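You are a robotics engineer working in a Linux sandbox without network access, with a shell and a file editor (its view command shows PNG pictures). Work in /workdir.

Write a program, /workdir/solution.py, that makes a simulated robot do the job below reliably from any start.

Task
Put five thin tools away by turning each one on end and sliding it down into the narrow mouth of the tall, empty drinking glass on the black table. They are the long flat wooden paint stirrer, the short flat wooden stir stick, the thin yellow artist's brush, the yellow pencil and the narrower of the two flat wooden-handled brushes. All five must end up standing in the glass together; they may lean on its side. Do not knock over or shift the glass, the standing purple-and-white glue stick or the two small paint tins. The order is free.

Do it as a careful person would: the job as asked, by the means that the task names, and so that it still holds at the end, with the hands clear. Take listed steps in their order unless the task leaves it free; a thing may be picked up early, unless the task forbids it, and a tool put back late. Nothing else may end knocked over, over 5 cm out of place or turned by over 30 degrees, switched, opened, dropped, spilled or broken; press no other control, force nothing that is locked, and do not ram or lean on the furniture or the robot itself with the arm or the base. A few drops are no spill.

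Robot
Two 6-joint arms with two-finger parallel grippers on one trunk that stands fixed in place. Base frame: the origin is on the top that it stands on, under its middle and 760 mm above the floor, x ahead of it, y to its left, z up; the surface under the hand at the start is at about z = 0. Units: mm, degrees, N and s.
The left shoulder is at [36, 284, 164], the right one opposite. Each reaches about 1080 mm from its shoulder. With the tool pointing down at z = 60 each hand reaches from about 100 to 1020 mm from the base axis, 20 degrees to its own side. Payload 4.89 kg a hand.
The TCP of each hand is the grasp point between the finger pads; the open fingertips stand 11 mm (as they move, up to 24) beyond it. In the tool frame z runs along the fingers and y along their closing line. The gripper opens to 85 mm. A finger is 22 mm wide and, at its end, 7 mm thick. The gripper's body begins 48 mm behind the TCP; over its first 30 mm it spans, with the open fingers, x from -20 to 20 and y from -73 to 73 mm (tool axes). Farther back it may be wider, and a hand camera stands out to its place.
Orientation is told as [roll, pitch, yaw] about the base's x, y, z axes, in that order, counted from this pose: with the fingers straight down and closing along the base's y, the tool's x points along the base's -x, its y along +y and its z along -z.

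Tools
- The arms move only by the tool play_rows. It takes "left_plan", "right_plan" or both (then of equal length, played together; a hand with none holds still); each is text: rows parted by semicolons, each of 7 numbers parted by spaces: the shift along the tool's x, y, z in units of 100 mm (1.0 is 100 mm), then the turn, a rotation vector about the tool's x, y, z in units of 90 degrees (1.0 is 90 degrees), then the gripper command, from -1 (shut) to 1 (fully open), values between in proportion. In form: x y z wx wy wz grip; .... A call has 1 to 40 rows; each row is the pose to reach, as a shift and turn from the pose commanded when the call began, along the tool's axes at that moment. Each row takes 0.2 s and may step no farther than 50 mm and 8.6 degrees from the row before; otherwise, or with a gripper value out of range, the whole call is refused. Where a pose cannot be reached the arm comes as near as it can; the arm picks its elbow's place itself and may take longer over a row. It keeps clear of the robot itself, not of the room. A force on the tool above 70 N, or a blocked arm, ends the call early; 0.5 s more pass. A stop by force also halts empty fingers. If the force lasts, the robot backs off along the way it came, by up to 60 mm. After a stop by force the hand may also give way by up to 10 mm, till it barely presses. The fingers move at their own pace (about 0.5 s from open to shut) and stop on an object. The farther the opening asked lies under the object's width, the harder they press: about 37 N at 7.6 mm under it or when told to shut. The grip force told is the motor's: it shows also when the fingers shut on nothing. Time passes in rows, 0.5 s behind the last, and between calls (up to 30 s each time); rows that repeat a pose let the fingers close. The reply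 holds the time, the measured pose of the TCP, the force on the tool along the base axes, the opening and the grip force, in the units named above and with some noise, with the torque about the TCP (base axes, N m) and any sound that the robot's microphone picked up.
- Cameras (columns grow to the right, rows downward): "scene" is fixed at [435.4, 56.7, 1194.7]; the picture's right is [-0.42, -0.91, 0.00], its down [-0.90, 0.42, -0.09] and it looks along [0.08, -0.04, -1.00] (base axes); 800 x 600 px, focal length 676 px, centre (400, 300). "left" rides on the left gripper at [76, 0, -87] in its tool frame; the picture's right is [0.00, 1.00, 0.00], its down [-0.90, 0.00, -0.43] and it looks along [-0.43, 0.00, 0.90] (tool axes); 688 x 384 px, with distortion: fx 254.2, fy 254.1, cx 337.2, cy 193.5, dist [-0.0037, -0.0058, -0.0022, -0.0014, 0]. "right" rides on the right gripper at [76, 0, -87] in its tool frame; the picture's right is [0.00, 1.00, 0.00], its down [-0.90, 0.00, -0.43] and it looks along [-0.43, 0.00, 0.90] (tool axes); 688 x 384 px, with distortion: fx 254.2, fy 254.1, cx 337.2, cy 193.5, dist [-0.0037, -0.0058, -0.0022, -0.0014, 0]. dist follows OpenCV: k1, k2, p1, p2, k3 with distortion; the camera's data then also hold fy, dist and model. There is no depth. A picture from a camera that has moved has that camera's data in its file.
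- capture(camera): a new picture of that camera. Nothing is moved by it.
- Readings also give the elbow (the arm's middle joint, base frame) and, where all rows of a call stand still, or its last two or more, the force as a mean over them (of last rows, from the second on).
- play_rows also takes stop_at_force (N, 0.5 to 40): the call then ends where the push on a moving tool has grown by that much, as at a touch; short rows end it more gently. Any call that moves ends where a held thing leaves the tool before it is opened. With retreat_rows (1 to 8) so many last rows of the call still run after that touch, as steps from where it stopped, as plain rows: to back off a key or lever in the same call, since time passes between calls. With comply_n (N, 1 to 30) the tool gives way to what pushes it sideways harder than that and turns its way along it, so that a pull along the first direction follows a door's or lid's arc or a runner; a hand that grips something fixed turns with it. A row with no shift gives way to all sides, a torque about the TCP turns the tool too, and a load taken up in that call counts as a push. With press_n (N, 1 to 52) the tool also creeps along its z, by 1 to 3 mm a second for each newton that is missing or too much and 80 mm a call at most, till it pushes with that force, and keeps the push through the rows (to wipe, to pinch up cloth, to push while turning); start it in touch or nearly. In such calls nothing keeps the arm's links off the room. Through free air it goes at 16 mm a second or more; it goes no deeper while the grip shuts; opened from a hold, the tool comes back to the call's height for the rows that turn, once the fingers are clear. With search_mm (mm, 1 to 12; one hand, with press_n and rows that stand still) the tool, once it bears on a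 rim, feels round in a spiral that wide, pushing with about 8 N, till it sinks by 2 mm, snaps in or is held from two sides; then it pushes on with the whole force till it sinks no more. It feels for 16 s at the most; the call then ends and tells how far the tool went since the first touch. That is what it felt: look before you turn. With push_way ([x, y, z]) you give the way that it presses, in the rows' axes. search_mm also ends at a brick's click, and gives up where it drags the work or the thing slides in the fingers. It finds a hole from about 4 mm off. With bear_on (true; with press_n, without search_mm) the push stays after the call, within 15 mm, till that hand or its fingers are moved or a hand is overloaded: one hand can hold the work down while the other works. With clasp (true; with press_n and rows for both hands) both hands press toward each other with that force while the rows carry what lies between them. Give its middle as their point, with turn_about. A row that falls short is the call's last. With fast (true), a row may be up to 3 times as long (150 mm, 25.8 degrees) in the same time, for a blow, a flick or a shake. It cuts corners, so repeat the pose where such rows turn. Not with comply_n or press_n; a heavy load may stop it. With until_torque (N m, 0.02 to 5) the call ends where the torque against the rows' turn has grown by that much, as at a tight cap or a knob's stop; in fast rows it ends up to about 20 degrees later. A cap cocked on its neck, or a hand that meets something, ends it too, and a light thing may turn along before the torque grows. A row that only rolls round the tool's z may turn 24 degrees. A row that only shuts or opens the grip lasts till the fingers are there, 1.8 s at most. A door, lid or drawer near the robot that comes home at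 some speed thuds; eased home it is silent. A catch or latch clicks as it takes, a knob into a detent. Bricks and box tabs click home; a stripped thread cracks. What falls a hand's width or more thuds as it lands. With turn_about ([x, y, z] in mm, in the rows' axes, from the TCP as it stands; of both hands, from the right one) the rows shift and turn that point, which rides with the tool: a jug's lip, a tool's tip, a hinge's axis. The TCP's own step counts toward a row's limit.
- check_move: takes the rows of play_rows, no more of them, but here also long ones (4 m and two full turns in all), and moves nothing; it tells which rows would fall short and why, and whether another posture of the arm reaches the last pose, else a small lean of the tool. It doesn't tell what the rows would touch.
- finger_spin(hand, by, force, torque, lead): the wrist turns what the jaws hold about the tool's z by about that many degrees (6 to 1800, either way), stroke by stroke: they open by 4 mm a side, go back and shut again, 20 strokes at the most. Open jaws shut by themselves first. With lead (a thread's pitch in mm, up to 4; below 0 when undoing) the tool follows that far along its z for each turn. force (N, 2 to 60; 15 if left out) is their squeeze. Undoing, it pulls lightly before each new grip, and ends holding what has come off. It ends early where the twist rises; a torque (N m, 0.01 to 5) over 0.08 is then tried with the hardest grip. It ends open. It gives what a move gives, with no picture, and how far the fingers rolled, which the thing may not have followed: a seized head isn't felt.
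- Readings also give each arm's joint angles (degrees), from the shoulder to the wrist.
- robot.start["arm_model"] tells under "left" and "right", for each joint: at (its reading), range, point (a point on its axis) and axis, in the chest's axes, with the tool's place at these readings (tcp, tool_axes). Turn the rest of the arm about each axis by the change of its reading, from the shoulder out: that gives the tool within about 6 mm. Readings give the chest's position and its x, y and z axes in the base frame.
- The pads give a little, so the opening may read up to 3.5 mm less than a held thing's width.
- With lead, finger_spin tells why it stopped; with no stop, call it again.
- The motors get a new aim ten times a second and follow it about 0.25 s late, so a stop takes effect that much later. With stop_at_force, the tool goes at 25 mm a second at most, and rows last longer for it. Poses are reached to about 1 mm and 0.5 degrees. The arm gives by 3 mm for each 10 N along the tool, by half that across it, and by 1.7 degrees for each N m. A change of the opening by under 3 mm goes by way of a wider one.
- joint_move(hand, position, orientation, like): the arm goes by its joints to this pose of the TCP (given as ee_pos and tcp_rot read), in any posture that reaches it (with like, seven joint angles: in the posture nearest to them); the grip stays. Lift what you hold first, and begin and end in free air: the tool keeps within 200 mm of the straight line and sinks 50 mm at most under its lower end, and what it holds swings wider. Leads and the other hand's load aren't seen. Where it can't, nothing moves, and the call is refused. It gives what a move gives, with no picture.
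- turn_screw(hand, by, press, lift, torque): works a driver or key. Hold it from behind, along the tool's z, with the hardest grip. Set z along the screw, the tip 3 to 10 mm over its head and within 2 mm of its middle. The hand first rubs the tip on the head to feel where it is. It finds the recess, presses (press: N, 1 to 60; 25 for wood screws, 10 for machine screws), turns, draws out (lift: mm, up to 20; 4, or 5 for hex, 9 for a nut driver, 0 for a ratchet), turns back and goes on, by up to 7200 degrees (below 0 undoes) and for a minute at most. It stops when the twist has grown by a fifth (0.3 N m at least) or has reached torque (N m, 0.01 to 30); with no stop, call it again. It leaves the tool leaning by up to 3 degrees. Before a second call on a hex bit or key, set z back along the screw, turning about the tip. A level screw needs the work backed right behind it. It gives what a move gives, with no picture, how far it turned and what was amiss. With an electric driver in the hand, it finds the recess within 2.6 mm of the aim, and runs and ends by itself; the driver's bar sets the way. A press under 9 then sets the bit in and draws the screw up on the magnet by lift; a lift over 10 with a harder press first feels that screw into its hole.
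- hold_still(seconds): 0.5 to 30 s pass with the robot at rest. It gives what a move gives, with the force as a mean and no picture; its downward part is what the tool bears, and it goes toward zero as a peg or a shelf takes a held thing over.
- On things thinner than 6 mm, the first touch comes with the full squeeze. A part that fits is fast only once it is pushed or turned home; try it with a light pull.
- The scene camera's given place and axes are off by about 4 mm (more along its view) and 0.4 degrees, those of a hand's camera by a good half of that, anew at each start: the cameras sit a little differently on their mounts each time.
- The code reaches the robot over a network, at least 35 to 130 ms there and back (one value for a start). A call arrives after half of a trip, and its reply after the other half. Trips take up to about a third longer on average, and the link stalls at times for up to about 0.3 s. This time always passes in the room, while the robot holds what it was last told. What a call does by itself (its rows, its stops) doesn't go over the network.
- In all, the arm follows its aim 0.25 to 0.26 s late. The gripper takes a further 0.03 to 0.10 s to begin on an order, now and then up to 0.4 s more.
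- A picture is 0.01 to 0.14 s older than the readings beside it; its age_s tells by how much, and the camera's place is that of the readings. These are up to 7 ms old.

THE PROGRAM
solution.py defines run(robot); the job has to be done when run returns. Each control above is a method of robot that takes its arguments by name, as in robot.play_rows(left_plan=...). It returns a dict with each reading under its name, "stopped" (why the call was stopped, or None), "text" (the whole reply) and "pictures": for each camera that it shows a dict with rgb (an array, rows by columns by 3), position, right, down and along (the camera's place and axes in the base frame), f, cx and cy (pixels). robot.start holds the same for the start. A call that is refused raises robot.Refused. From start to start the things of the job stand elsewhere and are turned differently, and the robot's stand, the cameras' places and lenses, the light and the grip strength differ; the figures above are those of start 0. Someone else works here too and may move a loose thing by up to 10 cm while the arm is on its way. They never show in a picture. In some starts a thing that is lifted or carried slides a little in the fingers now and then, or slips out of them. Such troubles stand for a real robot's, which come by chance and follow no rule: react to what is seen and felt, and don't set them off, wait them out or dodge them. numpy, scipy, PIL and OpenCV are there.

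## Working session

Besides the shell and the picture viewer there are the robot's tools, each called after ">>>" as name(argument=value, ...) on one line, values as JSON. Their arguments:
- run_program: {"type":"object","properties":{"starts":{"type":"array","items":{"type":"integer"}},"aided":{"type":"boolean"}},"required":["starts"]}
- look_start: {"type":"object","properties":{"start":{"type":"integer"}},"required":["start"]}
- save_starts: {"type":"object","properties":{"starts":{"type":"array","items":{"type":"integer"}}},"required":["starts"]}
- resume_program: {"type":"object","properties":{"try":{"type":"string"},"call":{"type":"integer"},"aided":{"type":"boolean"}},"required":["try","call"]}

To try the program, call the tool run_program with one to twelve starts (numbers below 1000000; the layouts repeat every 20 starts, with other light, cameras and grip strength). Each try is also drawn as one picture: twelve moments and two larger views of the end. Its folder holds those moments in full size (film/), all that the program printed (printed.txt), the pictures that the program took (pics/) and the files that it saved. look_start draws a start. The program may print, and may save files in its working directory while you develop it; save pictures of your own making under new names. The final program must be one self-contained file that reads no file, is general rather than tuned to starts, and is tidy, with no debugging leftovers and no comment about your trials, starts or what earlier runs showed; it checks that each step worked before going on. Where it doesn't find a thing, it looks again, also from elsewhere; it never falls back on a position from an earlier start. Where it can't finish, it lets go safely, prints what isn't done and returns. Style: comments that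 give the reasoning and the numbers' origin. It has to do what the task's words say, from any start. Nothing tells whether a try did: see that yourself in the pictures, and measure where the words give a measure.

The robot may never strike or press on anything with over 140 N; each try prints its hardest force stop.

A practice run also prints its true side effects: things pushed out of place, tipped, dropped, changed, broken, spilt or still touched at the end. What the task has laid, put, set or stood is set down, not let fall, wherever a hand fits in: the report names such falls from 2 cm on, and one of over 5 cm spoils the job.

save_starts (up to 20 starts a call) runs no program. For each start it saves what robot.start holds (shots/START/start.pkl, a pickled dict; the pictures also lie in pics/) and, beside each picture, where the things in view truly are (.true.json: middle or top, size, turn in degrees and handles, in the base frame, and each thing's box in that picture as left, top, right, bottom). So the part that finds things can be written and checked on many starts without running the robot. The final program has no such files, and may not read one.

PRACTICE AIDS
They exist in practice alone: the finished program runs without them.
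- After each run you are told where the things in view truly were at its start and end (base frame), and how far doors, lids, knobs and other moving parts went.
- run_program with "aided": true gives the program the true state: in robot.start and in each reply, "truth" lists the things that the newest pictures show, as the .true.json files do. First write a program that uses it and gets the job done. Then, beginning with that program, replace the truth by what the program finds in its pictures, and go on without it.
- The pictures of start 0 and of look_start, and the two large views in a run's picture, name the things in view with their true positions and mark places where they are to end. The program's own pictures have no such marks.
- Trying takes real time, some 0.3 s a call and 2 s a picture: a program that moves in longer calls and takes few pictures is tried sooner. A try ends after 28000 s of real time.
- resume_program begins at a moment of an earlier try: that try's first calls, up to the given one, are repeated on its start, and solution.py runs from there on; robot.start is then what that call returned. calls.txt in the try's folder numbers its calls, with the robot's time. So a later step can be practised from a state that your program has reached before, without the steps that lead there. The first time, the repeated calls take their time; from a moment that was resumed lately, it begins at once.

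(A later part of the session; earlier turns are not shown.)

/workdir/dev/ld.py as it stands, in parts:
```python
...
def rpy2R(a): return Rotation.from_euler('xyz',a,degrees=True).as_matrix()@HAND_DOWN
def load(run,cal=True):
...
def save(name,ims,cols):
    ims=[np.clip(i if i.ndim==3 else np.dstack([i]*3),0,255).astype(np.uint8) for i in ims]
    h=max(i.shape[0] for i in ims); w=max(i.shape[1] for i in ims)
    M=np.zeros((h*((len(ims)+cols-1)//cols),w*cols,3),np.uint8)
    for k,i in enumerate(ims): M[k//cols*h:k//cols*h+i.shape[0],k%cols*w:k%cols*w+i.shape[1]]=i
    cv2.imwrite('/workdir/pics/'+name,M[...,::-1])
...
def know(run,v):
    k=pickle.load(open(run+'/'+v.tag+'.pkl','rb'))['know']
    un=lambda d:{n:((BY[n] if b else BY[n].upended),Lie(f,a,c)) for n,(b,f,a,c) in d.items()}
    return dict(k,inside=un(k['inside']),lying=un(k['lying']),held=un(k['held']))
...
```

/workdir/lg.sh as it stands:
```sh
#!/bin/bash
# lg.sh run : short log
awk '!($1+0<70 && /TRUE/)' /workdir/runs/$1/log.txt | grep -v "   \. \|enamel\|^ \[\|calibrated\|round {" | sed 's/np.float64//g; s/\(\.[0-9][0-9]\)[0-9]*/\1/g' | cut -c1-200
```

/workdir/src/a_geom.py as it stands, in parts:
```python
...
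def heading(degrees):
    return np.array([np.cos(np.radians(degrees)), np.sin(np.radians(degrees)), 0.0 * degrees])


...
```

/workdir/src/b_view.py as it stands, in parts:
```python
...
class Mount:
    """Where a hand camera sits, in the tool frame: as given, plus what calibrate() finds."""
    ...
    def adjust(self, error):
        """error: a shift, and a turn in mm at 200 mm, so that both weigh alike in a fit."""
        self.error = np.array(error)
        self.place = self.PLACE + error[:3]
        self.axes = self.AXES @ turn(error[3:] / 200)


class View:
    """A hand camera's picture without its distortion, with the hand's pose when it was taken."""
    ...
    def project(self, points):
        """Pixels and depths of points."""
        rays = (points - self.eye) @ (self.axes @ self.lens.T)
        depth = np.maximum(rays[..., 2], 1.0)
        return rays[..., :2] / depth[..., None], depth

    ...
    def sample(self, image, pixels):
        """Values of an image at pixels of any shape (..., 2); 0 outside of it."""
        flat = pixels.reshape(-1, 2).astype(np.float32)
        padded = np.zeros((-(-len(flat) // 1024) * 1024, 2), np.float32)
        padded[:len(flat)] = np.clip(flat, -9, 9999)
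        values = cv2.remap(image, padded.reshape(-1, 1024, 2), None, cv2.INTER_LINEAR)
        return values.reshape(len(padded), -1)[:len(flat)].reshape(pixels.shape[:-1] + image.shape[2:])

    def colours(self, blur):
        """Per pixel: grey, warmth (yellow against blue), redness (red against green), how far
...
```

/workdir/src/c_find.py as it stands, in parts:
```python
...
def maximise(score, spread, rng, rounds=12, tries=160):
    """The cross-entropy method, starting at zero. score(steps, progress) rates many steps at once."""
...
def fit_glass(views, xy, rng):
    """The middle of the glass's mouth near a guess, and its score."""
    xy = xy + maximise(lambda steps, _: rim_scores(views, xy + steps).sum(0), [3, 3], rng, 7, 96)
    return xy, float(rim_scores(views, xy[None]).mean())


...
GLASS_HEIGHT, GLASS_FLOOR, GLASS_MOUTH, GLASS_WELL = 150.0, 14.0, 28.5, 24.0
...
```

>>> run_program(starts=[13,15,7,11,12,14], aided=true)

```text
start 13: the program ran to its end; ended at 642 s after 287 calls; force stops 0; side effects: none; picture: runs/012_start13/film.png
truly, at the start (base frame, mm): wooden paint paddle middle [500.0, 230.0, 74.0], turned -90.0 degrees; tall glass middle [613.0, 76.0, 75.0], turned 130.0 degrees; round display stand middle [604.0, -166.0, 34.0], turned -90.0 degrees; yellow artist brush middle [375.0, -164.0, 42.0], turned 0.0 degrees; pencil middle [822.0, 230.0, 4.0], turned -62.0 degrees; narrow chip brush middle [382.0, -188.0, 46.0], turned -6.0 degrees; wooden stir stick middle [830.0, 50.0, 73.0], turned -90.0 degrees; glue stick middle [967.0, 96.0, 49.0], turned 153.0 degrees; pearl paint flip lid middle [585.0, -268.0, 159.0], turned to -0.0 degrees (shut 0.0, open 150.0); gold paint flip lid middle [611.0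, -222.0, 159.0], turned to -0.0 degrees (shut 0.0, open 150.0); black bottle cap middle [586.0, -268.0, 148.0], turned -86.0 degrees; black bottle cap middle [611.0, -222.0, 148.0], turned -98.0 degrees; brown jar lid middle [661.0, -140.0, 185.0], turned -89.0 degrees; silver paint flip lid middle [630.0, -285.0, 159.0], turned to -0.0 degrees (shut 0.0, open 150.0); black bottle cap middle [630.0, -285.0, 148.0], turned -70.0 degrees; silver glitter paint flip lid middle [589.0, -88.0, 159.0], turned to -0.0 degrees (shut 0.0, open 150.0)
truly, at the end (base frame, mm): wooden paint paddle middle [594.0, 87.0, 139.0], turned -36.0 degrees; tall glass middle [613.0, 76.0, 75.0], turned 130.0 degrees; round display stand middle [604.0, -166.0, 34.0], turned -90.0 degrees; yellow artist brush middle [612.0, 59.0, 103.0], turned -50.0 degrees; pencil middle [629.0, 88.0, 99.0], turned 166.0 degrees; narrow chip brush middle [627.0, 69.0, 111.0], turned -32.0 degrees; glue stick middle [967.0, 96.0, 49.0], turned 153.0 degrees; old picture on canvas middle [365.0, 485.0, 9.0], turned -90.0 degrees; pearl paint flip lid middle [585.0, -268.0, 159.0], turned to -0.0 degrees (shut 0.0, open 150.0); black bottle cap middle [586.0, -268.0, 148.0], turned -86.0 degrees; white rag middle [418.0, -351.0, 10.0]; rinsing jar middle [500.0, -630.0, 58.0], turned -90.0 degrees; wide chip brush middle [383.0, -233.0, 42.0], turned -10.0 degrees; silver paint flip lid middle [630.0, -285.0, 159.0], turned to -0.0 degrees (shut 0.0, open 150.0); black bottle cap middle [630.0, -285.0, 148.0], turned -70.0 degrees; pearl paint bottle middle [586.0, -268.0, 107.0], turned -86.0 degrees
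truly, parts that move: pearl paint flip lid turns from 0 (shut) to 150 (open) degrees: -0 at the start, -0 to -0 on the way, -0 at the end; gold paint flip lid turns from 0 (shut) to 150 (open) degrees: -0 at the start, -0 to -0 on the way, -0 at the end; silver paint flip lid turns from 0 (shut) to 150 (open) degrees: -0 at the start, -0 to -0 on the way, -0 at the end; silver glitter paint flip lid turns from 0 (shut) to 150 (open) degrees: -0 at the start, -0 to -0 on the way, -0 at the end; gold glitter paint flip lid turns from 0 (shut) to 150 (open) degrees: -0 at the start, -0 to -0 on the way, -0 at the end
pencil: it slipped out of the fingers
all five tools stand in the glass

start 15: the program ran to its end; ended at 520 s after 232 calls; force stops 0; side effects: none; picture: runs/012_start15/film.png
truly, at the start (base frame, mm): wooden paint paddle middle [500.0, 180.0, 74.0], turned -90.0 degrees; tall glass middle [581.0, 56.0, 75.0], turned 86.0 degrees; round display stand middle [604.0, -216.0, 34.0], turned -90.0 degrees; yellow artist brush middle [375.0, -214.0, 42.0], turned 0.0 degrees; pencil middle [785.0, 232.0, 4.0], turned -173.0 degrees; narrow chip brush middle [382.0, -238.0, 46.0], turned -6.0 degrees; wooden stir stick middle [830.0, 0.0, 73.0], turned -90.0 degrees; glue stick middle [1077.0, 215.0, 49.0], turned -95.0 degrees; brown jar lid middle [661.0, -190.0, 185.0], turned -89.0 degrees; silver glitter paint flip lid middle [589.0, -138.0, 159.0], turned to -0.0 degrees (shut 0.0, open 150.0); gold glitter paint flip lid middle [565.0, -107.0, 159.0], turned to -0.0 degrees (shut 0.0, open 150.0); black bottle cap middle [589.0, -138.0, 148.0], turned -76.0 degrees; black bottle cap middle [565.0, -107.0, 148.0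], turned -93.0 degrees; gold paint flip lid middle [611.0, -272.0, 159.0], turned to -0.0 degrees (shut 0.0, open 150.0); black bottle cap middle [611.0, -272.0, 148.0], turned -98.0 degrees; pearl paint flip lid middle [585.0, -318.0, 159.0], turned to -0.0 degrees (shut 0.0, open 150.0)
truly, at the end (base frame, mm): wooden paint paddle middle [562.0, 68.0, 139.0], turned -37.0 degrees; tall glass middle [581.0, 56.0, 75.0], turned 86.0 degrees; round display stand middle [604.0, -216.0, 34.0], turned -90.0 degrees; yellow artist brush middle [576.0, 37.0, 103.0], turned -64.0 degrees; pencil middle [597.0, 68.0, 99.0], turned 163.0 degrees; narrow chip brush middle [595.0, 49.0, 111.0], turned -32.0 degrees; glue stick middle [1077.0, 215.0, 49.0], turned -95.0 degrees; pearl paint flip lid middle [585.0, -318.0, 159.0], turned to -0.0 degrees (shut 0.0, open 150.0); black bottle cap middle [586.0, -318.0, 148.0], turned -86.0 degrees; old picture on canvas middle [365.0, 435.0, 9.0], turned -90.0 degrees; wide chip brush middle [384.0, -283.0, 42.0], turned -10.0 degrees; white rag middle [418.0, -401.0, 10.0]; silver paint flip lid middle [630.0, -335.0, 159.0], turned to -0.0 degrees (shut 0.0, open 150.0); black bottle cap middle [630.0, -335.0, 148.0], turned -70.0 degrees; gold paint flip lid middle [611.0, -272.0, 159.0], turned to -0.0 degrees (shut 0.0, open 150.0); pearl paint bottle middle [585.0, -318.0, 107.0], turned -86.0 degrees
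truly, parts that move: silver glitter paint flip lid turns from 0 (shut) to 150 (open) degrees: -0 at the start, -0 to -0 on the way, -0 at the end; gold glitter paint flip lid turns from 0 (shut) to 150 (open) degrees: -0 at the start, -0 to -0 on the way, -0 at the end; gold paint flip lid turns from 0 (shut) to 150 (open) degrees: -0 at the start, -0 to -0 on the way, -0 at the end; pearl paint flip lid turns from 0 (shut) to 150 (open) degrees: -0 at the start, -0 to -0 on the way, -0 at the end; silver paint flip lid turns from 0 (shut) to 150 (open) degrees: -0 at the start, -0 to -0 on the way, -0 at the end
all five tools stand in the glass

start 7: the program ran to its end; ended at 707 s after 285 calls; force stops 0; side effects: none; picture: runs/012_start7/film.png
truly, at the start (base frame, mm): wooden paint paddle middle [500.0, 230.0, 74.0], turned -90.0 degrees; tall glass middle [613.0, 192.0, 75.0], turned 106.0 degrees; round display stand middle [604.0, -166.0, 34.0], turned -90.0 degrees; yellow artist brush middle [375.0, -164.0, 42.0], turned 0.0 degrees; pencil middle [758.0, 252.0, 4.0], turned 138.0 degrees; narrow chip brush middle [382.0, -188.0, 46.0], turned -6.0 degrees; wooden stir stick middle [830.0, 50.0, 73.0], turned -90.0 degrees; glue stick middle [885.0, 173.0, 49.0], turned 131.0 degrees; gold glitter paint flip lid middle [565.0, -57.0, 159.0], turned to -0.0 degrees (shut 0.0, open 150.0); silver glitter paint flip lid middle [589.0, -88.0, 159.0], turned to -0.0 degrees (shut 0.0, open 150.0); black bottle cap middle [565.0, -57.0, 148.0], turned -93.0 degrees; black bottle cap middle [589.0, -88.0, 148.0], turned -76.0 degrees; brown jar lid middle [661.0, -140.0, 185.0], turned -89.0 degrees; gold paint flip lid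 middle [611.0, -222.0, 159.0], turned to -0.0 degrees (shut 0.0, open 150.0); pearl paint flip lid middle [585.0, -268.0, 159.0], turned to -0.0 degrees (shut 0.0, open 150.0); black bottle cap middle [611.0, -222.0, 148.0], turned -98.0 degrees
truly, at the end (base frame, mm): wooden paint paddle middle [594.0, 204.0, 139.0], turned -25.0 degrees; tall glass middle [613.0, 192.0, 75.0], turned 106.0 degrees; round display stand middle [604.0, -166.0, 34.0], turned -90.0 degrees; yellow artist brush middle [609.0, 174.0, 103.0], turned -77.0 degrees; pencil middle [628.0, 207.0, 100.0], turned -12.0 degrees; narrow chip brush middle [630.0, 190.0, 118.0], turned -88.0 degrees; wooden stir stick middle [631.0, 181.0, 89.0], turned 103.0 degrees; glue stick middle [885.0, 173.0, 49.0], turned 131.0 degrees; old picture on canvas middle [365.0, 485.0, 9.0], turned -90.0 degrees; pearl paint flip lid middle [585.0, -268.0, 159.0], turned to -0.0 degrees (shut 0.0, open 150.0); black bottle cap middle [586.0, -268.0, 148.0], turned -86.0 degrees; white rag middle [418.0, -351.0, 10.0]; rinsing jar middle [500.0, -630.0, 58.0], turned -90.0 degrees; wide chip brush middle [383.0, -234.0, 42.0], turned -10.0 degrees; silver paint flip lid middle [630.0, -285.0, 159.0], turned to -0.0 degrees (shut 0.0, open 150.0); black bottle cap middle [630.0, -285.0, 148.0], turned -70.0 degrees
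truly, parts that move: gold glitter paint flip lid turns from 0 (shut) to 150 (open) degrees: -0 at the start, -0 to -0 on the way, -0 at the end; silver glitter paint flip lid turns from 0 (shut) to 150 (open) degrees: -0 at the start, -0 to -0 on the way, -0 at the end; gold paint flip lid turns from 0 (shut) to 150 (open) degrees: -0 at the start, -0 to -0 on the way, -0 at the end; pearl paint flip lid turns from 0 (shut) to 150 (open) degrees: -0 at the start, -0 to -0 on the way, -0 at the end; silver paint flip lid turns from 0 (shut) to 150 (open) degrees: -0 at the start, -0 to -0 on the way, -0 at the end
all five tools stand in the glass

start 11: the program ran to its end; ended at 543 s after 240 calls; force stops 0; side effects: none; picture: runs/012_start11/film.png
truly, at the start (base frame, mm): wooden paint paddle middle [500.0, 230.0, 74.0], turned -90.0 degrees; tall glass middle [580.0, 120.0, 75.0], turned -90.0 degrees; round display stand middle [604.0, -166.0, 34.0], turned -90.0 degrees; yellow artist brush middle [375.0, -164.0, 42.0], turned 0.0 degrees; pencil middle [666.0, 230.0, 4.0], turned -1.0 degrees; narrow chip brush middle [382.0, -188.0, 46.0], turned -6.0 degrees; wooden stir stick middle [830.0, 50.0, 73.0], turned -90.0 degrees; glue stick middle [960.0, 182.0, 49.0], turned 96.0 degrees; gold glitter paint flip lid middle [565.0, -57.0, 159.0], turned to -0.0 degrees (shut 0.0, open 150.0); silver glitter paint flip lid middle [589.0, -88.0, 159.0], turned to -0.0 degrees (shut 0.0, open 150.0); black bottle cap middle [565.0, -57.0, 148.0], turned -93.0 degrees; black bottle cap middle [589.0, -88.0, 148.0], turned -76.0 degrees; brown jar lid middle [661.0, -140.0, 185.0], turned -89.0 degrees; gold paint flip lid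 middle [611.0, -222.0, 159.0], turned to -0.0 degrees (shut 0.0, open 150.0); black bottle cap middle [611.0, -222.0, 148.0], turned -98.0 degrees; pearl paint flip lid middle [585.0, -268.0, 159.0], turned to -0.0 degrees (shut 0.0, open 150.0)
truly, at the end (base frame, mm): wooden paint paddle middle [560.0, 130.0, 139.0], turned -11.0 degrees; tall glass middle [580.0, 120.0, 75.0], turned -90.0 degrees; round display stand middle [604.0, -166.0, 34.0], turned -90.0 degrees; yellow artist brush middle [578.0, 102.0, 103.0], turned -48.0 degrees; pencil middle [596.0, 132.0, 100.0], turned -16.0 degrees; narrow chip brush middle [593.0, 113.0, 111.0], turned -28.0 degrees; glue stick middle [960.0, 182.0, 49.0], turned 96.0 degrees; old picture on canvas middle [365.0, 485.0, 9.0], turned -90.0 degrees; pearl paint flip lid middle [585.0, -268.0, 159.0], turned to -0.0 degrees (shut 0.0, open 150.0); black bottle cap middle [586.0, -268.0, 148.0], turned -86.0 degrees; white rag middle [418.0, -351.0, 10.0]; rinsing jar middle [500.0, -630.0, 58.0], turned -90.0 degrees; silver paint flip lid middle [630.0, -285.0, 159.0], turned to -0.0 degrees (shut 0.0, open 150.0); wide chip brush middle [383.0, -233.0, 42.0], turned -10.0 degrees; black bottle cap middle [630.0, -285.0, 148.0], turned -70.0 degrees; pearl paint bottle middle [586.0, -268.0, 107.0], turned -86.0 degrees
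truly, parts that move: gold glitter paint flip lid turns from 0 (shut) to 150 (open) degrees: -0 at the start, -0 to -0 on the way, -0 at the end; silver glitter paint flip lid turns from 0 (shut) to 150 (open) degrees: -0 at the start, -0 to -0 on the way, -0 at the end; gold paint flip lid turns from 0 (shut) to 150 (open) degrees: -0 at the start, -0 to -0 on the way, -0 at the end; pearl paint flip lid turns from 0 (shut) to 150 (open) degrees: -0 at the start, -0 to -0 on the way, -0 at the end; silver paint flip lid turns from 0 (shut) to 150 (open) degrees: -0 at the start, -0 to -0 on the way, -0 at the end
all five tools stand in the glass

start 12: the program ran to its end; ended at 536 s after 227 calls; force stops 0; side effects: none; picture: runs/012_start12/film.png
truly, at the start (base frame, mm): wooden paint paddle middle [500.0, 180.0, 74.0], turned -90.0 degrees; tall glass middle [596.0, 106.0, 75.0], turned 90.0 degrees; round display stand middle [604.0, -216.0, 34.0], turned -90.0 degrees; yellow artist brush middle [375.0, -214.0, 42.0], turned 0.0 degrees; pencil middle [733.0, 153.0, 4.0], turned 74.0 degrees; narrow chip brush middle [382.0, -238.0, 46.0], turned -6.0 degrees; wooden stir stick middle [830.0, 0.0, 73.0], turned -90.0 degrees; glue stick middle [963.0, -9.0, 49.0], turned -26.0 degrees; gold glitter paint flip lid middle [565.0, -107.0, 159.0], turned to -0.0 degrees (shut 0.0, open 150.0); silver glitter paint flip lid middle [589.0, -138.0, 159.0], turned to -0.0 degrees (shut 0.0, open 150.0); black bottle cap middle [565.0, -107.0, 148.0], turned -93.0 degrees; black bottle cap middle [589.0, -138.0, 148.0], turned -76.0 degrees; brown jar lid middle [661.0, -190.0, 185.0], turned -89.0 degrees; gold paint flip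 lid middle [611.0, -272.0, 159.0], turned to -0.0 degrees (shut 0.0, open 150.0); pearl paint flip lid middle [585.0, -318.0, 159.0], turned to -0.0 degrees (shut 0.0, open 150.0); black bottle cap middle [611.0, -272.0, 148.0], turned -98.0 degrees
truly, at the end (base frame, mm): wooden paint paddle middle [577.0, 117.0, 139.0], turned -31.0 degrees; tall glass middle [596.0, 106.0, 75.0], turned 90.0 degrees; round display stand middle [604.0, -216.0, 34.0], turned -90.0 degrees; yellow artist brush middle [593.0, 88.0, 103.0], turned -46.0 degrees; pencil middle [612.0, 118.0, 100.0], turned -16.0 degrees; narrow chip brush middle [611.0, 98.0, 111.0], turned -32.0 degrees; wooden stir stick middle [615.0, 95.0, 89.0], turned 150.0 degrees; glue stick middle [963.0, -9.0, 49.0], turned -26.0 degrees; pearl paint flip lid middle [585.0, -318.0, 159.0], turned to -0.0 degrees (shut 0.0, open 150.0); black bottle cap middle [586.0, -318.0, 148.0], turned -86.0 degrees; old picture on canvas middle [365.0, 435.0, 9.0], turned -90.0 degrees; wide chip brush middle [383.0, -283.0, 42.0], turned -10.0 degrees; white rag middle [418.0, -401.0, 10.0]; silver paint flip lid middle [630.0, -335.0, 159.0], turned to -0.0 degrees (shut 0.0, open 150.0); black bottle cap middle [630.0, -335.0, 148.0], turned -70.0 degrees; gold paint flip lid middle [611.0, -272.0, 159.0], turned to -0.0 degrees (shut 0.0, open 150.0)
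truly, parts that move: gold glitter paint flip lid turns from 0 (shut) to 150 (open) degrees: -0 at the start, -0 to -0 on the way, -0 at the end; silver glitter paint flip lid turns from 0 (shut) to 150 (open) degrees: -0 at the start, -0 to -0 on the way, -0 at the end; gold paint flip lid turns from 0 (shut) to 150 (open) degrees: -0 at the start, -0 to -0 on the way, -0 at the end; pearl paint flip lid turns from 0 (shut) to 150 (open) degrees: -0 at the start, -0 to -0 on the way, -0 at the end; silver paint flip lid turns from 0 (shut) to 150 (open) degrees: -0 at the start, -0 to -0 on the way, -0 at the end
all five tools stand in the glass

start 14: the program ran to its end; ended at 725 s after 311 calls; force stops 0; side effects: none; picture: runs/012_start14/film.png
truly, at the start (base frame, mm): wooden paint paddle middle [450.0, 230.0, 74.0], turned -90.0 degrees; tall glass middle [559.0, 118.0, 75.0], turned 87.0 degrees; round display stand middle [554.0, -166.0, 34.0], turned -90.0 degrees; yellow artist brush middle [325.0, -164.0, 42.0], turned 0.0 degrees; pencil middle [602.0, 266.0, 4.0], turned -31.0 degrees; narrow chip brush middle [332.0, -188.0, 46.0], turned -6.0 degrees; wooden stir stick middle [780.0, 50.0, 73.0], turned -90.0 degrees; glue stick middle [958.0, 212.0, 49.0], turned 0.0 degrees; silver glitter paint flip lid middle [539.0, -88.0, 159.0], turned to -0.0 degrees (shut 0.0, open 150.0); brown jar lid middle [611.0, -140.0, 185.0], turned -89.0 degrees; gold glitter paint flip lid middle [515.0, -57.0, 159.0], turned to -0.0 degrees (shut 0.0, open 150.0); black bottle cap middle [539.0, -88.0, 148.0], turned -76.0 degrees; black bottle cap middle [515.0, -57.0, 148.0], turned -93.0 degrees; gold paint flip lid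 middle [561.0, -222.0, 159.0], turned to -0.0 degrees (shut 0.0, open 150.0); pearl paint flip lid middle [535.0, -268.0, 159.0], turned to -0.0 degrees (shut 0.0, open 150.0); black bottle cap middle [561.0, -222.0, 148.0], turned -98.0 degrees
truly, at the end (base frame, mm): wooden paint paddle middle [541.0, 131.0, 139.0], turned -45.0 degrees; tall glass middle [559.0, 118.0, 75.0], turned 87.0 degrees; round display stand middle [554.0, -166.0, 34.0], turned -90.0 degrees; yellow artist brush middle [555.0, 99.0, 103.0], turned -65.0 degrees; pencil middle [569.0, 137.0, 100.0], turned -130.0 degrees; narrow chip brush middle [573.0, 111.0, 111.0], turned -33.0 degrees; glue stick middle [958.0, 212.0, 49.0], turned 0.0 degrees; pearl paint flip lid middle [535.0, -268.0, 159.0], turned to -0.0 degrees (shut 0.0, open 150.0); black bottle cap middle [536.0, -268.0, 148.0], turned -86.0 degrees; silver paint flip lid middle [580.0, -285.0, 159.0], turned to -0.0 degrees (shut 0.0, open 150.0); old picture on canvas middle [315.0, 485.0, 9.0], turned -90.0 degrees; black bottle cap middle [580.0, -285.0, 148.0], turned -70.0 degrees; rinsing jar middle [450.0, -630.0, 58.0], turned -90.0 degrees; white rag middle [368.0, -350.0, 10.0]; pearl paint bottle middle [536.0, -268.0, 107.0], turned -86.0 degrees; gold paint flip lid middle [561.0, -222.0, 159.0], turned to -0.0 degrees (shut 0.0, open 150.0)
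truly, parts that move: silver glitter paint flip lid turns from 0 (shut) to 150 (open) degrees: -0 at the start, -0 to -0 on the way, -0 at the end; gold glitter paint flip lid turns from 0 (shut) to 150 (open) degrees: -0 at the start, -0 to -0 on the way, -0 at the end; gold paint flip lid turns from 0 (shut) to 150 (open) degrees: -0 at the start, -0 to -0 on the way, -0 at the end; pearl paint flip lid turns from 0 (shut) to 150 (open) degrees: -0 at the start, -0 to -0 on the way, -0 at the end; silver paint flip lid turns from 0 (shut) to 150 (open) degrees: -0 at the start, -0 to -0 on the way, -0 at the end
pencil: the left arm has no clear way
all five tools stand in the glass
```

```bash
cd /workdir; grep -h "glass check" runs/012_*/log.txt | sed 's/np.float64//g' | cut -c8-70 | paste - - | column -t | head -20; grep -h "real" runs/012_*/log.txt; ./lg.sh 012_start7 | grep -v "TRUE\|close\|final lie\|standing\|glass after\|spot\|last look\|glass check" | cut -c1-150
```

```text
 542.8 real 885.3846287727356 cpu 67.513515189
 535.5 real 895.4708030223846 cpu 67.962877853
 642.4 real 1032.8841276168823 cpu 83.938208198
 724.8 real 1269.5150921344757 cpu 103.474587663
 519.8 real 847.8147864341736 cpu 71.069640651
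 707.5 real 1103.227118730545 cpu 93.93658895
  80.8 glass [613.68 192.45] 0.45
  80.8 wide 0.41 mid [ 385.9 -232.2   47.1] yaw -10.0 tilt 23.3 [-0.04  0.89  0.45]
  80.8 ===== stir stick
 107.3 grasp True True (False, 69, np.int64(150), 10, 6, False) 10 roll 0 cover 13.3 drop 9.5 ((19.52), (9.75))
 118.0 down [-0.1  -0.66 -0.82] [-0.4 -0.6 -0.4]
 119.3 shut 17.9 18.0 [-0.1  0.   0.3]
 120.5 way in 0.0 ab [[13.   -0.  ]
 174.8 glass [616.32 193.69] 0.45
 186.0 way in 0.0 ab [[13.   -0.  ]
 198.5 in hand 0.29 [0.2, 0.42] [ 0.11  0.01 -0.05  0.11  0.25  1.22] mid [640.  178.4 249.7] yaw -30.5 tilt 86.8  || true [641.0, 177.0, 249.0] 153.0
 198.5 way in 0.0 ab [[13.   -0.  ]
 208.7 inserted [ 0.77  0.22 10.72] [-1.3  0.   0. ] mid [632.8 184.9  99.5] yaw -29.9 tilt 86.1  || true [633.0, 184.0, 99.0] 154.0 85
 217.9 newcomer stir stick 0.53 False mid [632.7 185.   90.7] yaw -36.4 tilt 85.3  || true [633.0, 184.0, 89.0] 150.0 86
 217.9 ===== narrow brush
 233.8 grasp False True (False, 76, np.int64(98), 3.5, 2, False) 3.5 roll 0 cover 22.7 drop 62.3 ((2.20), (25.34))
 252.2 down [ 0.8  -1.48 -0.56] [-0.1  0.9  0.6]
 253.6 shut 18.9 16.35 [-0.4 -0.3  0.4]
 254.7 lay down mid [346. -12.   3.] yaw 73.9 tilt 0.0  || true [369.0, -188.0, 94.0] -5.0 26
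 265.6 laid True [-0.93 -1.48  1.66] [-1.   0.1  0.5]
 274.4 grasp True True (False, 76, np.int64(162), 3.5, 6, False) 2.5 roll 0 cover 19.3 drop 0.0 ((113.94), (23.79))
 285.6 down [ 0.15  0.75 -1.55] [ 0.2 -0.6  0.4]
 287.1 shut 31.9 31.0 [-0.3 -1.   2.2]
 288.3 way in 0.0 ab [[ 4.    0.  ]
 310.1 in hand 0.32 [0.29, 0.36] [-0.38  0.03  1.49 -0.36  0.05  4.48] mid [635.6 182.3 283.3] yaw -26.8 tilt 86.6  || true [636.0, 182.0, 282.0] -28.
 310.1 way in 0.0 ab [[ 4.    0.  ]
 320.4 inserted [ 1.52  0.34 10.13] [-1.1  0.2  1. ] mid [627.4 188.4 120.9] yaw -30.6 tilt 85.8  || true [628.0, 188.0, 119.0] -31.0 85
 330.7 newcomer narrow brush 0.31 False mid [630.8 184.7 112.6] yaw 18.8 tilt 88.8  || true [630.0, 190.0, 118.0] -88.0 87
 429.0 ===== artist's brush
 454.7 grasp True True (False, 76, np.int64(162), 3.5, 6, False) 3.5 roll 0 cover 14.9 drop 0.0 ((3.70), (7.15))
 468.2 down [ 0.41 -0.14  0.52] [-0.1 -1.   0.2]
 469.6 shut 9.1 7.72 [0.1 0.3 0.8]
 470.7 way in 0.0 ab [[ -4.   -13.  ]
 499.7 in hand 0.61 [0.62, 0.56] [ 0.47 -0.72  1.18  0.5  -1.19 -2.28] mid [607.8 161.5 319.9] yaw -77.2 tilt 85.4  || true [608.0, 162.0, 318.0] -72.
 499.7 way in 0.0 ab [[ -4.   -13.  ]
 513.0 inserted [1.07 0.46 1.69] [0.5 0.6 0.4] mid [607.2 178.1 105.4] yaw -92.1 tilt 85.7  || true [607.0, 179.0, 104.0] -87.0 88
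 523.7 newcomer artist's brush 0.5 False mid [609.  173.9 103.4] yaw -79.1 tilt 82.9  || true [609.0, 174.0, 103.0] -77.0 85
 523.7 ===== pencil
 545.7 grasp True True (False, 76, np.int64(158), 3.5, 6, False) 3.4 roll 0 cover 14.5 drop 2.3 ((44.01), (22.40))
 557.5 down [-0.24  0.98 -0.45] [ 0.  -0.6  1.3]
 558.9 shut 7.0 7.8 [-0.1  0.4  1.9]
 560.0 way in 0.0 ab [[-4.   14.  ]
 583.5 in hand 0.55 [0.6, 0.42] [ 0.7  -3.08 -0.76  0.75 -0.1   1.67] mid [635.5 215.3 320.1] yaw 39.9 tilt 85.6  || true [636.0, 215.0, 320.0] 32.0 8
 583.5 way in 0.0 ab [[-4.   14.  ]
 599.1 inserted [0.09 0.13 3.59] [-0.5 -0.4 -0.2] mid [624.6 210.5 103.4] yaw 28.2 tilt 86.5  || true [625.0, 210.0, 103.0] 18.0 87
 609.5 newcomer pencil 0.48 False mid [628.3 208.2  97.4] yaw -20.7 tilt 83.2  || true [628.0, 207.0, 100.0] -12.0 84
 609.5 ===== paint stirrer
 628.7 grasp True True (False, 62, np.int64(228), 15, 6, False) 15 roll 0 cover 24.9 drop 0.0 ((36.57), (42.69))
 640.5 down [ 0.39 -0.44 -0.82] [ 0.4 -0.5  0.3]
 641.8 shut 26.1 26.0 [-0.5  0.2  0.3]
 643.0 way in 0.0 ab [[-12.   0.]
 663.2 in hand 0.39 [0.37, 0.4] [ 0.67 -0.06 -0.38  0.68 -0.22 -2.56] mid [596.8 206.4 358.3] yaw 144.2 tilt 88.3  || true [596.0, 207.0, 357.0] -35.0
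 663.2 way in 0.0 ab [[-12.   0.]
 680.0 inserted [-2.76 -0.31  1.23] [-0.9 -0.1  0.5] mid [600.  201.6 140.2] yaw 145.2 tilt 88.3  || true [600.0, 202.0, 139.0] -35.0 92
 690.6 newcomer paint stirrer 0.46 False mid [593.7 204.3 140.7] yaw 157.1 tilt 85.9  || true [594.0, 204.0, 139.0] -25.0 94
 707.5 real 1103.22 cpu 93.93bash: column: command not found
```

```bash
cd /workdir; for d in runs/012_*; do echo -n "${d##*start}: "; grep -h "glass check\| glass \[" $d/log.txt | sed 's/np.float64//g; s/\(\.[0-9][0-9]\)[0-9]*/\1/g' | cut -c8-70 | sed 's/glass check//; s/  */ /g' | tr '\n' ';'; echo; done; awk '$1+0>200 && $1+0<335' runs/012_start7/log.txt | grep "TRUE\|stand_in" | cut -c1-170; ls runs/012_start7 | grep -i "glass" | head -20
```

```text
11:  TRUE tall glass [580.0, 120.0, 75.0] -90.0 0 [0.0, 150.0];glass [532.82 427.29] 0.06;glass [580.12 119.89] 0.45; 0.42 [-0.99 -1.15] [(310.0)]; 0.48 [-1.54 -0.5 ] [(270.0)]; 0.51 [-1.46 -0.9 ] [(308.0)]; 0.37 [2.58 1.45] [(230.0)]; 0.31 [ 0.47 -0.54] [(230.0)];
12:  TRUE tall glass [596.0, 106.0, 75.0] 90.0 0 [0.0, 150.0];glass [596.54 106.01] 0.33; 0.45 [ 3.05 -0.15] [(308.0)]; 0.49 [ 2.67 -0.78] [(230.0)]; 0.47 [ 2.42 -0.1 ] [(270.0)]; 0.39 [2.36 0.54] [(232.0)]; 0.35 [3.14 0. ] [(227.0)];
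13:  TRUE tall glass [613.0, 76.0, 75.0] 130.0 0 [0.0, 150.0];glass [613.59 76.93] 0.52; 0.42 [ 2.28 -0.99] [(308.0)]; 0.5 [ 1.5 -1.41] [(269.0)]; 0.43 [2.42 0.16] [(269.0)]; 0.35 [2.64 0.15] [(230.0)]; 0.41 [ 2.24 -0.39] [(231.0)];
14:  TRUE tall glass [559.0, 118.0, 75.0] 87.0 0 [0.0, 150.0];glass [559.42 118.09] 0.46; 0.38 [ 1.62 -0.68] [(310.0)]; 0.42 [ 1.37 -0.85] [(270.0)]; 0.35 [-1.05 -1.69] [(270.0)]; 0.38 [2.68 0.7 ] [(230.0)]; 0.39 [ 0.53 -0.9 ] [(231.0)];
15:  TRUE tall glass [581.0, 56.0, 75.0] 86.0 0 [0.0, 150.0];glass [581.97 56.33] 0.44; 0.37 [1.96 0.29] [(311.0)]; 0.46 [ 1.29 -0.06] [(270.0)]; 0.43 [2.36 1.08] [(268.0)]; 0.39 [1.64 0.98] [(230.0)]; 0.36 [ 0.98 -0.66] [(231.0)];
7:  TRUE tall glass [613.0, 192.0, 75.0] 106.0 0 [0.0, 150.0];glass [613.68 192.45] 0.45; 0.4 [3.71 1.6 ] [(311.0)];glass [616.32 193.69] 0.45; 0.4 [-0.11 -0.63] [(268.0)]; 0.44 [ 0.09 -0.06] [(268.0)]; 0.38 [-0.3 -1.46] [(230.0)]; 0.42 [-0.21 -1.8 ] [(229.0)];
 200.6    . 73 l line<stand_in_glass 2 [631.8, 184.7, 310.9] [0.2, -64.5, -30.2] 17.9 [1.1, 0.6, -0.2] 
 200.6       TRUE wooden stir stick [640.0, 179.0, 236.0] 153.0 86 [161.0, 311.0]
 206.3    . 74 l feel<stand_in_glass 19 [624.4, 188.7, 182.9] [0.2, -64.5, -30.2] 17.9 [-0.1, 0.8, 0.4] 
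 206.3       TRUE wooden stir stick [633.0, 183.0, 108.0] 153.0 85 [33.0, 183.0]
 208.7    . 75 l feel<stand_in_glass 9 [624.6, 189.3, 173.6] [0.2, -64.5, -30.2] 17.9 [-1.3, 0.0, 0.0] 
 208.7       TRUE wooden stir stick [633.0, 184.0, 99.0] 154.0 85 [24.0, 174.0]
 210.0    . 76 l grip<let_go<stand_in_glass 3 [624.5, 189.3, 173.5] [1.0, -64.8, -30.9] 24.7 [-0.7, 0.0, 0.5] 
 210.0       TRUE wooden stir stick [633.0, 184.0, 89.0] 150.0 86 [14.0, 164.0]
 211.2    . 77 l line<stand_in_glass 3 [580.2, 213.4, 196.9] [1.0, -64.8, -30.9] 24.7 [-0.2, 0.4, 0.3] 
 253.6       TRUE narrow chip brush [381.0, -190.0, 46.0] -5.0 26 [-1.0, 93.0]
 254.7       TRUE narrow chip brush [369.0, -188.0, 94.0] -5.0 26 [47.0, 142.0]
 261.1       TRUE narrow chip brush [346.0, -16.0, 48.0] 75.0 4 [42.0, 53.0]
 263.0       TRUE narrow chip brush [346.0, -11.0, 16.0] 75.0 5 [9.0, 22.0]
 265.6       TRUE narrow chip brush [345.0, -16.0, 6.0] 75.0 4 [-1.0, 12.0]
 267.9       TRUE narrow chip brush [345.0, -14.0, 5.0] 75.0 1 [0.0, 10.0]
 288.3       TRUE narrow chip brush [345.0, -14.0, 55.0] 75.0 1 [50.0, 60.0]
 295.9    . 119 l swing<travel<hover<stand_in_glass 34 [621.8, 190.3, 345.4] [-0.6, -71.9, -29.4] 31.9 [0.0, -0.2, 0.0] 
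 295.9       TRUE narrow chip brush [636.0, 182.0, 282.0] -28.0 86 [185.0, 379.0]
 303.4    . 120 r swing<travel<look_at<look_round<glass_has_stayed<stand_in_glass 34 [605.8, 23.5, 280.8] [-0.1, -0.1, -29.7] 84.9 [0.1, 0.7, 0.0] 
 310.1    . 122 r swing<travel<look_at<watch<measure_hold<stand_in_glass 29 [546.4, 69.3, 329.4] [0.3, -28.1, 59.5] 84.9 [0.4, 0.2, -0.3] 
 312.4    . 125 l line<stand_in_glass 2 [623.0, 189.7, 336.2] [-0.7, -71.2, -29.3] 31.9 [0.2, -0.6, -0.5] 
 312.4       TRUE narrow chip brush [637.0, 182.0, 273.0] -28.0 86 [175.0, 370.0]
 319.1    . 126 l feel<stand_in_glass 22 [614.6, 196.2, 184.3] [0.1, -71.1, -30.3] 31.9 [0.3, -0.4, -0.6] 
 319.1       TRUE narrow chip brush [628.0, 189.0, 121.0] -31.0 85 [24.0, 218.0]
 320.4    . 127 l feel<stand_in_glass 12 [614.4, 195.9, 183.2] [0.1, -71.1, -30.3] 31.9 [-1.1, 0.2, 1.0] stopped in row 4 (left hand): the force on the tool changed by as
 320.4       TRUE narrow chip brush [628.0, 188.0, 119.0] -31.0 85 [22.0, 216.0]
 320.4       TRUE wooden stir stick [631.0, 182.0, 89.0] 121.0 86 [14.0, 164.0]
 321.8    . 128 l grip<let_go<stand_in_glass 3 [615.4, 196.3, 183.0] [0.1, -71.1, -30.3] 39.1 [0.5, -0.3, -0.3] 
 321.8       TRUE narrow chip brush [630.0, 190.0, 118.0] -88.0 87 [20.0, 216.0]
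 323.0    . 129 l line<stand_in_glass 3 [569.2, 224.3, 197.7] [0.1, -71.1, -30.3] 38.7 [0.0, -0.7, 0.1] 
030_find_glass.pkl
032_find_glass.pkl
034_find_glass.pkl
050_glass_has_stayed.pkl
053_follow_glass.pkl
055_follow_glass.pkl
057_follow_glass.pkl
060_follow_glass.pkl
062_find_glass.pkl
064_find_glass.pkl
066_find_glass.pkl
079_look_into_glass.pkl
081_look_into_glass.pkl
083_look_into_glass.pkl
121_glass_has_stayed.pkl
131_look_into_glass.pkl
133_look_into_glass.pkl
135_look_into_glass.pkl
191_glass_has_stayed.pkl
203_look_into_glass.pkl
```

```bash
cd /workdir; grep -A1 "calibrated" runs/012_start7/log.txt | head -8 | cut -c1-200; cat > dev/t4.py <<'EOF'
exec(open('/workdir/dev/ld.py').read())
run='/workdir/runs/012_start7'
V=load(run,cal=False); rng=np.random.default_rng(0)
ims=[]
for v in V:
    if any(k in v.tag for k in('find_glass','has_stayed')):
        k=know(run,v); v.mount.adjust(k['mounts'][v.hand=='right'])
        xy,s=fit_glass([v],np.array([613.,192]),rng)
        print(v.tag,v.hand,(v.eye-[613,192,150]).round(),(xy-[613,192]).round(1),round(s,2))
        c=v.project(np.array([613,192,150.]))[0]; x0,y0=int(c[0]-55),int(c[1]-55); 
        im=cv2.resize(np.pad(v.rgb,((60,60),(60,60),(0,0)))[y0+60:y0+170,x0+60:x0+170],None,fx=3,fy=3,interpolation=cv2.INTER_CUBIC)
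        for a in range(0,360,20):
            q=(v.project(np.array([613,192,149.5])+30.5*heading(a*1.))[0]-[x0,y0]+.5)*3-.5; cv2.circle(im,(int(round(q[0])),int(round(q[1]))),1,(255,0,0),-1)
        ims.append(im)
save('t.png',ims[:8],4)
EOF
python3 dev/t4.py
```

```text
  65.5 calibrated [ 0.28  1.91 -2.08 -0.13 -0.6  -0.54] [ 0.24  0.22 -3.49 -0.02  0.31  0.45]
  65.5 round {'stand': [array([ 608., -168.])], 'cup': [array([586., 372.]), array([688., 400.]), array([588., 470.]), array([688., 520.]), array([588., 568.])], 'tin': [array([830.,  50.]), array([50
--
 233.8 calibrated [-0.09  1.24 -1.36  0.09 -0.33 -0.46] [ 0.11 -0.36 -2.63  0.02  0.55  0.51]
 233.8 close narrow brush 0.48 roll 17 mid [ 381.8 -188.1   48.2] yaw -5.8 tilt 25.8  || true [382.0, -188.0, 46.0] -6.0 26
--
 429.0 calibrated [ 0.29  1.03 -1.96 -0.11 -0.22 -0.7 ] [-0.63 -0.45 -2.96  0.33  0.57  0.25]
 429.0 round {'stand': [array([ 606., -164.])], 'cup': [array([586., 372.]), array([686., 402.]), array([586., 470.]), array([686., 520.]), array([586., 568.])], 'tin': [array([830.,  50.]), array([50
030_find_glass left [-77.   1. 174.] [0.6 0.5] 0.52
032_find_glass left [ -2. -81. 171.] [3.5 2.2] 0.47
034_find_glass left [ -1.  79. 175.] [0.7 0.8] 0.68
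050_glass_has_stayed right [ -86. -154.  255.] [4.4 2. ] 0.4
062_find_glass right [-73.  -1. 176.] [3.  0.8] 0.48
064_find_glass right [  1. -80. 172.] [2.8 2.1] 0.4
066_find_glass right [-40. -30. 183.] [3.3 2. ] 0.5
121_glass_has_stayed right [ -73. -131.  220.] [3.2 1. ] 0.4
191_glass_has_stayed right [ -71. -133.  220.] [3.4 1.6] 0.44
229_glass_has_stayed right [ -63. -110.  190.] [3.1 0.4] 0.37
265_glass_has_stayed right [ -65. -109.  188.] [ 3.1 -0.1] 0.42
```

View /workdir/pics/t.png

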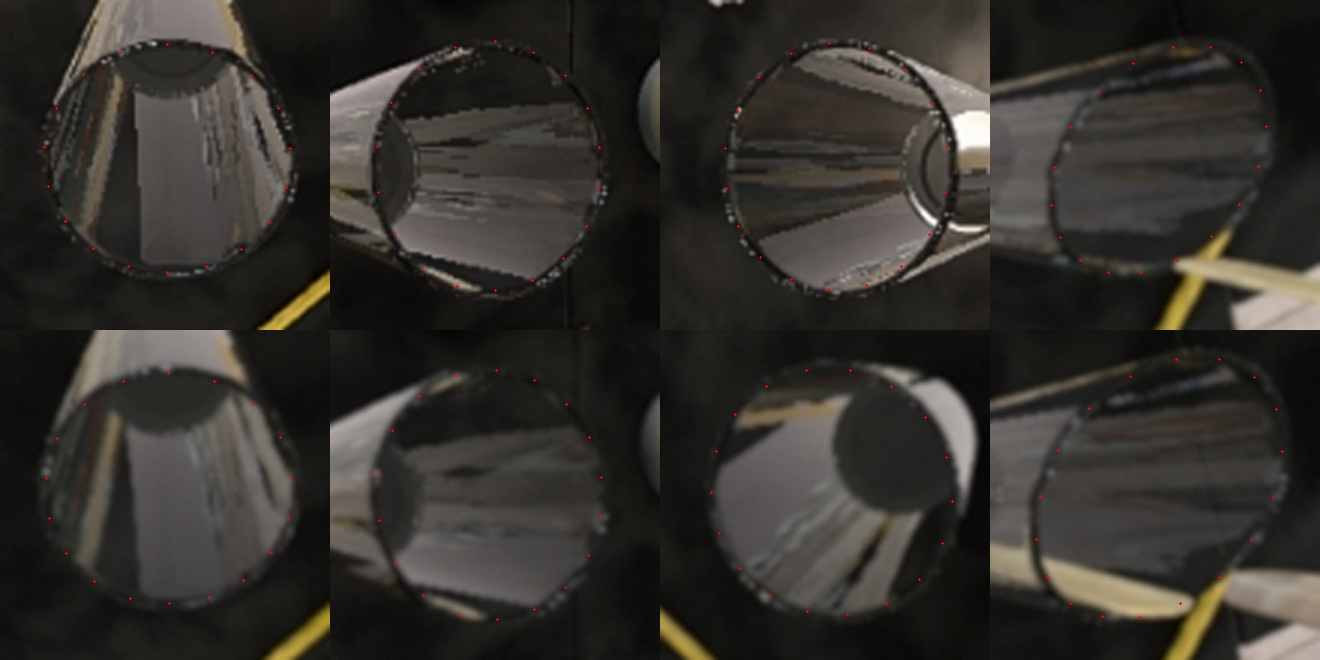

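```bash
cd /workdir; cat > dev/t5.py <<'EOF'
exec(open('/workdir/dev/ld.py').read())
def rs(views, c, mode):
    outward = heading(np.arange(0.0, 360, 4)).T
    middles = np.c_[c[:,:2], np.full(len(c), GLASS_HEIGHT - 0.5)][:, None]
    scores = []
    for view in views:
        wall, ring, out = [view.sample(view.colours(0.6), view.project(middles + (radius+c[:,2,None,None]) * outward)[0])
                      for radius in (GLASS_MOUTH, GLASS_MOUTH + 2, GLASS_MOUTH+4)]
        darker = wall[..., 0] - ring[..., 0]
        s=wall[..., 4] * darker / (np.abs(darker) + 0.03)
        if mode==2:
            d=out[...,0]-ring[...,0]; s=s+0.5*out[...,4]*d/(np.abs(d)+0.03)
        scores.append(np.mean(s, axis=-1))
    return np.array(scores)
def fg(views,xy,mode):
    c=np.r_[xy,0]
    c=c+maximise(lambda st,_: rs(views,c+st,mode).sum(0),[3,3,0.8 if mode else 1e-6],rng,9,128)
    return c,rs(views,c[None],mode).mean()
rng=np.random.default_rng(0)
res={}
for run in sorted(glob.glob('/workdir/runs/012_*')+glob.glob('/workdir/runs/00[67]_*')):
    fs=[f for f in sorted(glob.glob(run+'/[0-9]*.pkl')) if any(k in f for k in('find_glass','has_stayed'))]
    V=[]
    for f in fs:
        r=pickle.load(open(f,'rb')); h,c=list(r['pictures'].items())[0]; s=r['state']; m=Mount(); m.adjust(r['know']['mounts'][h=='right'])
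        v=View(c,(np.array(s[h+'_ee_pos']),rpy2R(s[h+'_tcp_rot'])),s[h+'_opening'],m); v.tag=f; v.hand=h; V.append(v)
    l=[l for l in open(run+'/log.txt') if 'TRUE tall glass' in l]
    if not l or not V: continue
    t=np.array(eval(l[0].split('glass ')[1].split(']')[0]+']'))[:2]
    sets={'L':[[v for v in V if 'find_glass' in v.tag and v.hand=='left'][-3:]],'R':[[v for v in V if 'find_glass' in v.tag and v.hand=='right'][-3:]],'A':[[v] for v in V if 'stayed' in v.tag]}
    for k,ss in sets.items():
        for vs in ss:
            if vs:
                for mode in (0,1,2):
                    c,s=fg(vs,t+[1,-1],mode); res.setdefault((k,mode),[]).append(np.r_[c[:2]-t,c[2],s])
for k,r in sorted(res.items()):
    r=np.array(r); print(k,len(r),'mean',r.mean(0),'sd',r.std(0),'max',np.linalg.norm(r[:,:2],axis=1).max().round(1),'min s',r[:,3].min().round(2))
EOF
python3 dev/t5.py
```

```text
('A', 0) 30 mean [2.29 0.19 0.   0.42] sd [1.53 0.96 0.   0.04] max 4.9 min s 0.35
('A', 1) 30 mean [ 1.92 -0.08  0.21  0.45] sd [1.66 1.36 0.83 0.06] max 3.7 min s 0.32
('A', 2) 30 mean [ 1.22 -0.59  0.27  0.49] sd [2.14 1.11 0.62 0.07] max 5.1 min s 0.31
('L', 0) 23 mean [ 0.67  0.17 -0.    0.45] sd [0.63 0.42 0.   0.05] max 2.9 min s 0.34
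('L', 1) 23 mean [ 0.52  0.12 -0.12  0.46] sd [0.66 0.41 0.33 0.05] max 3.0 min s 0.35
('L', 2) 23 mean [1.06 0.39 0.47 0.45] sd [0.66 0.28 0.54 0.06] max 2.3 min s 0.34
('R', 0) 1 mean [ 3.31  1.69 -0.    0.45] sd [0. 0. 0. 0.] max 3.7 min s 0.45
('R', 1) 1 mean [ 5.05  2.62 -1.36  0.47] sd [0. 0. 0. 0.] max 5.7 min s 0.47
('R', 2) 1 mean [2.47 1.49 1.07 0.39] sd [0. 0. 0. 0.] max 2.9 min s 0.39
```

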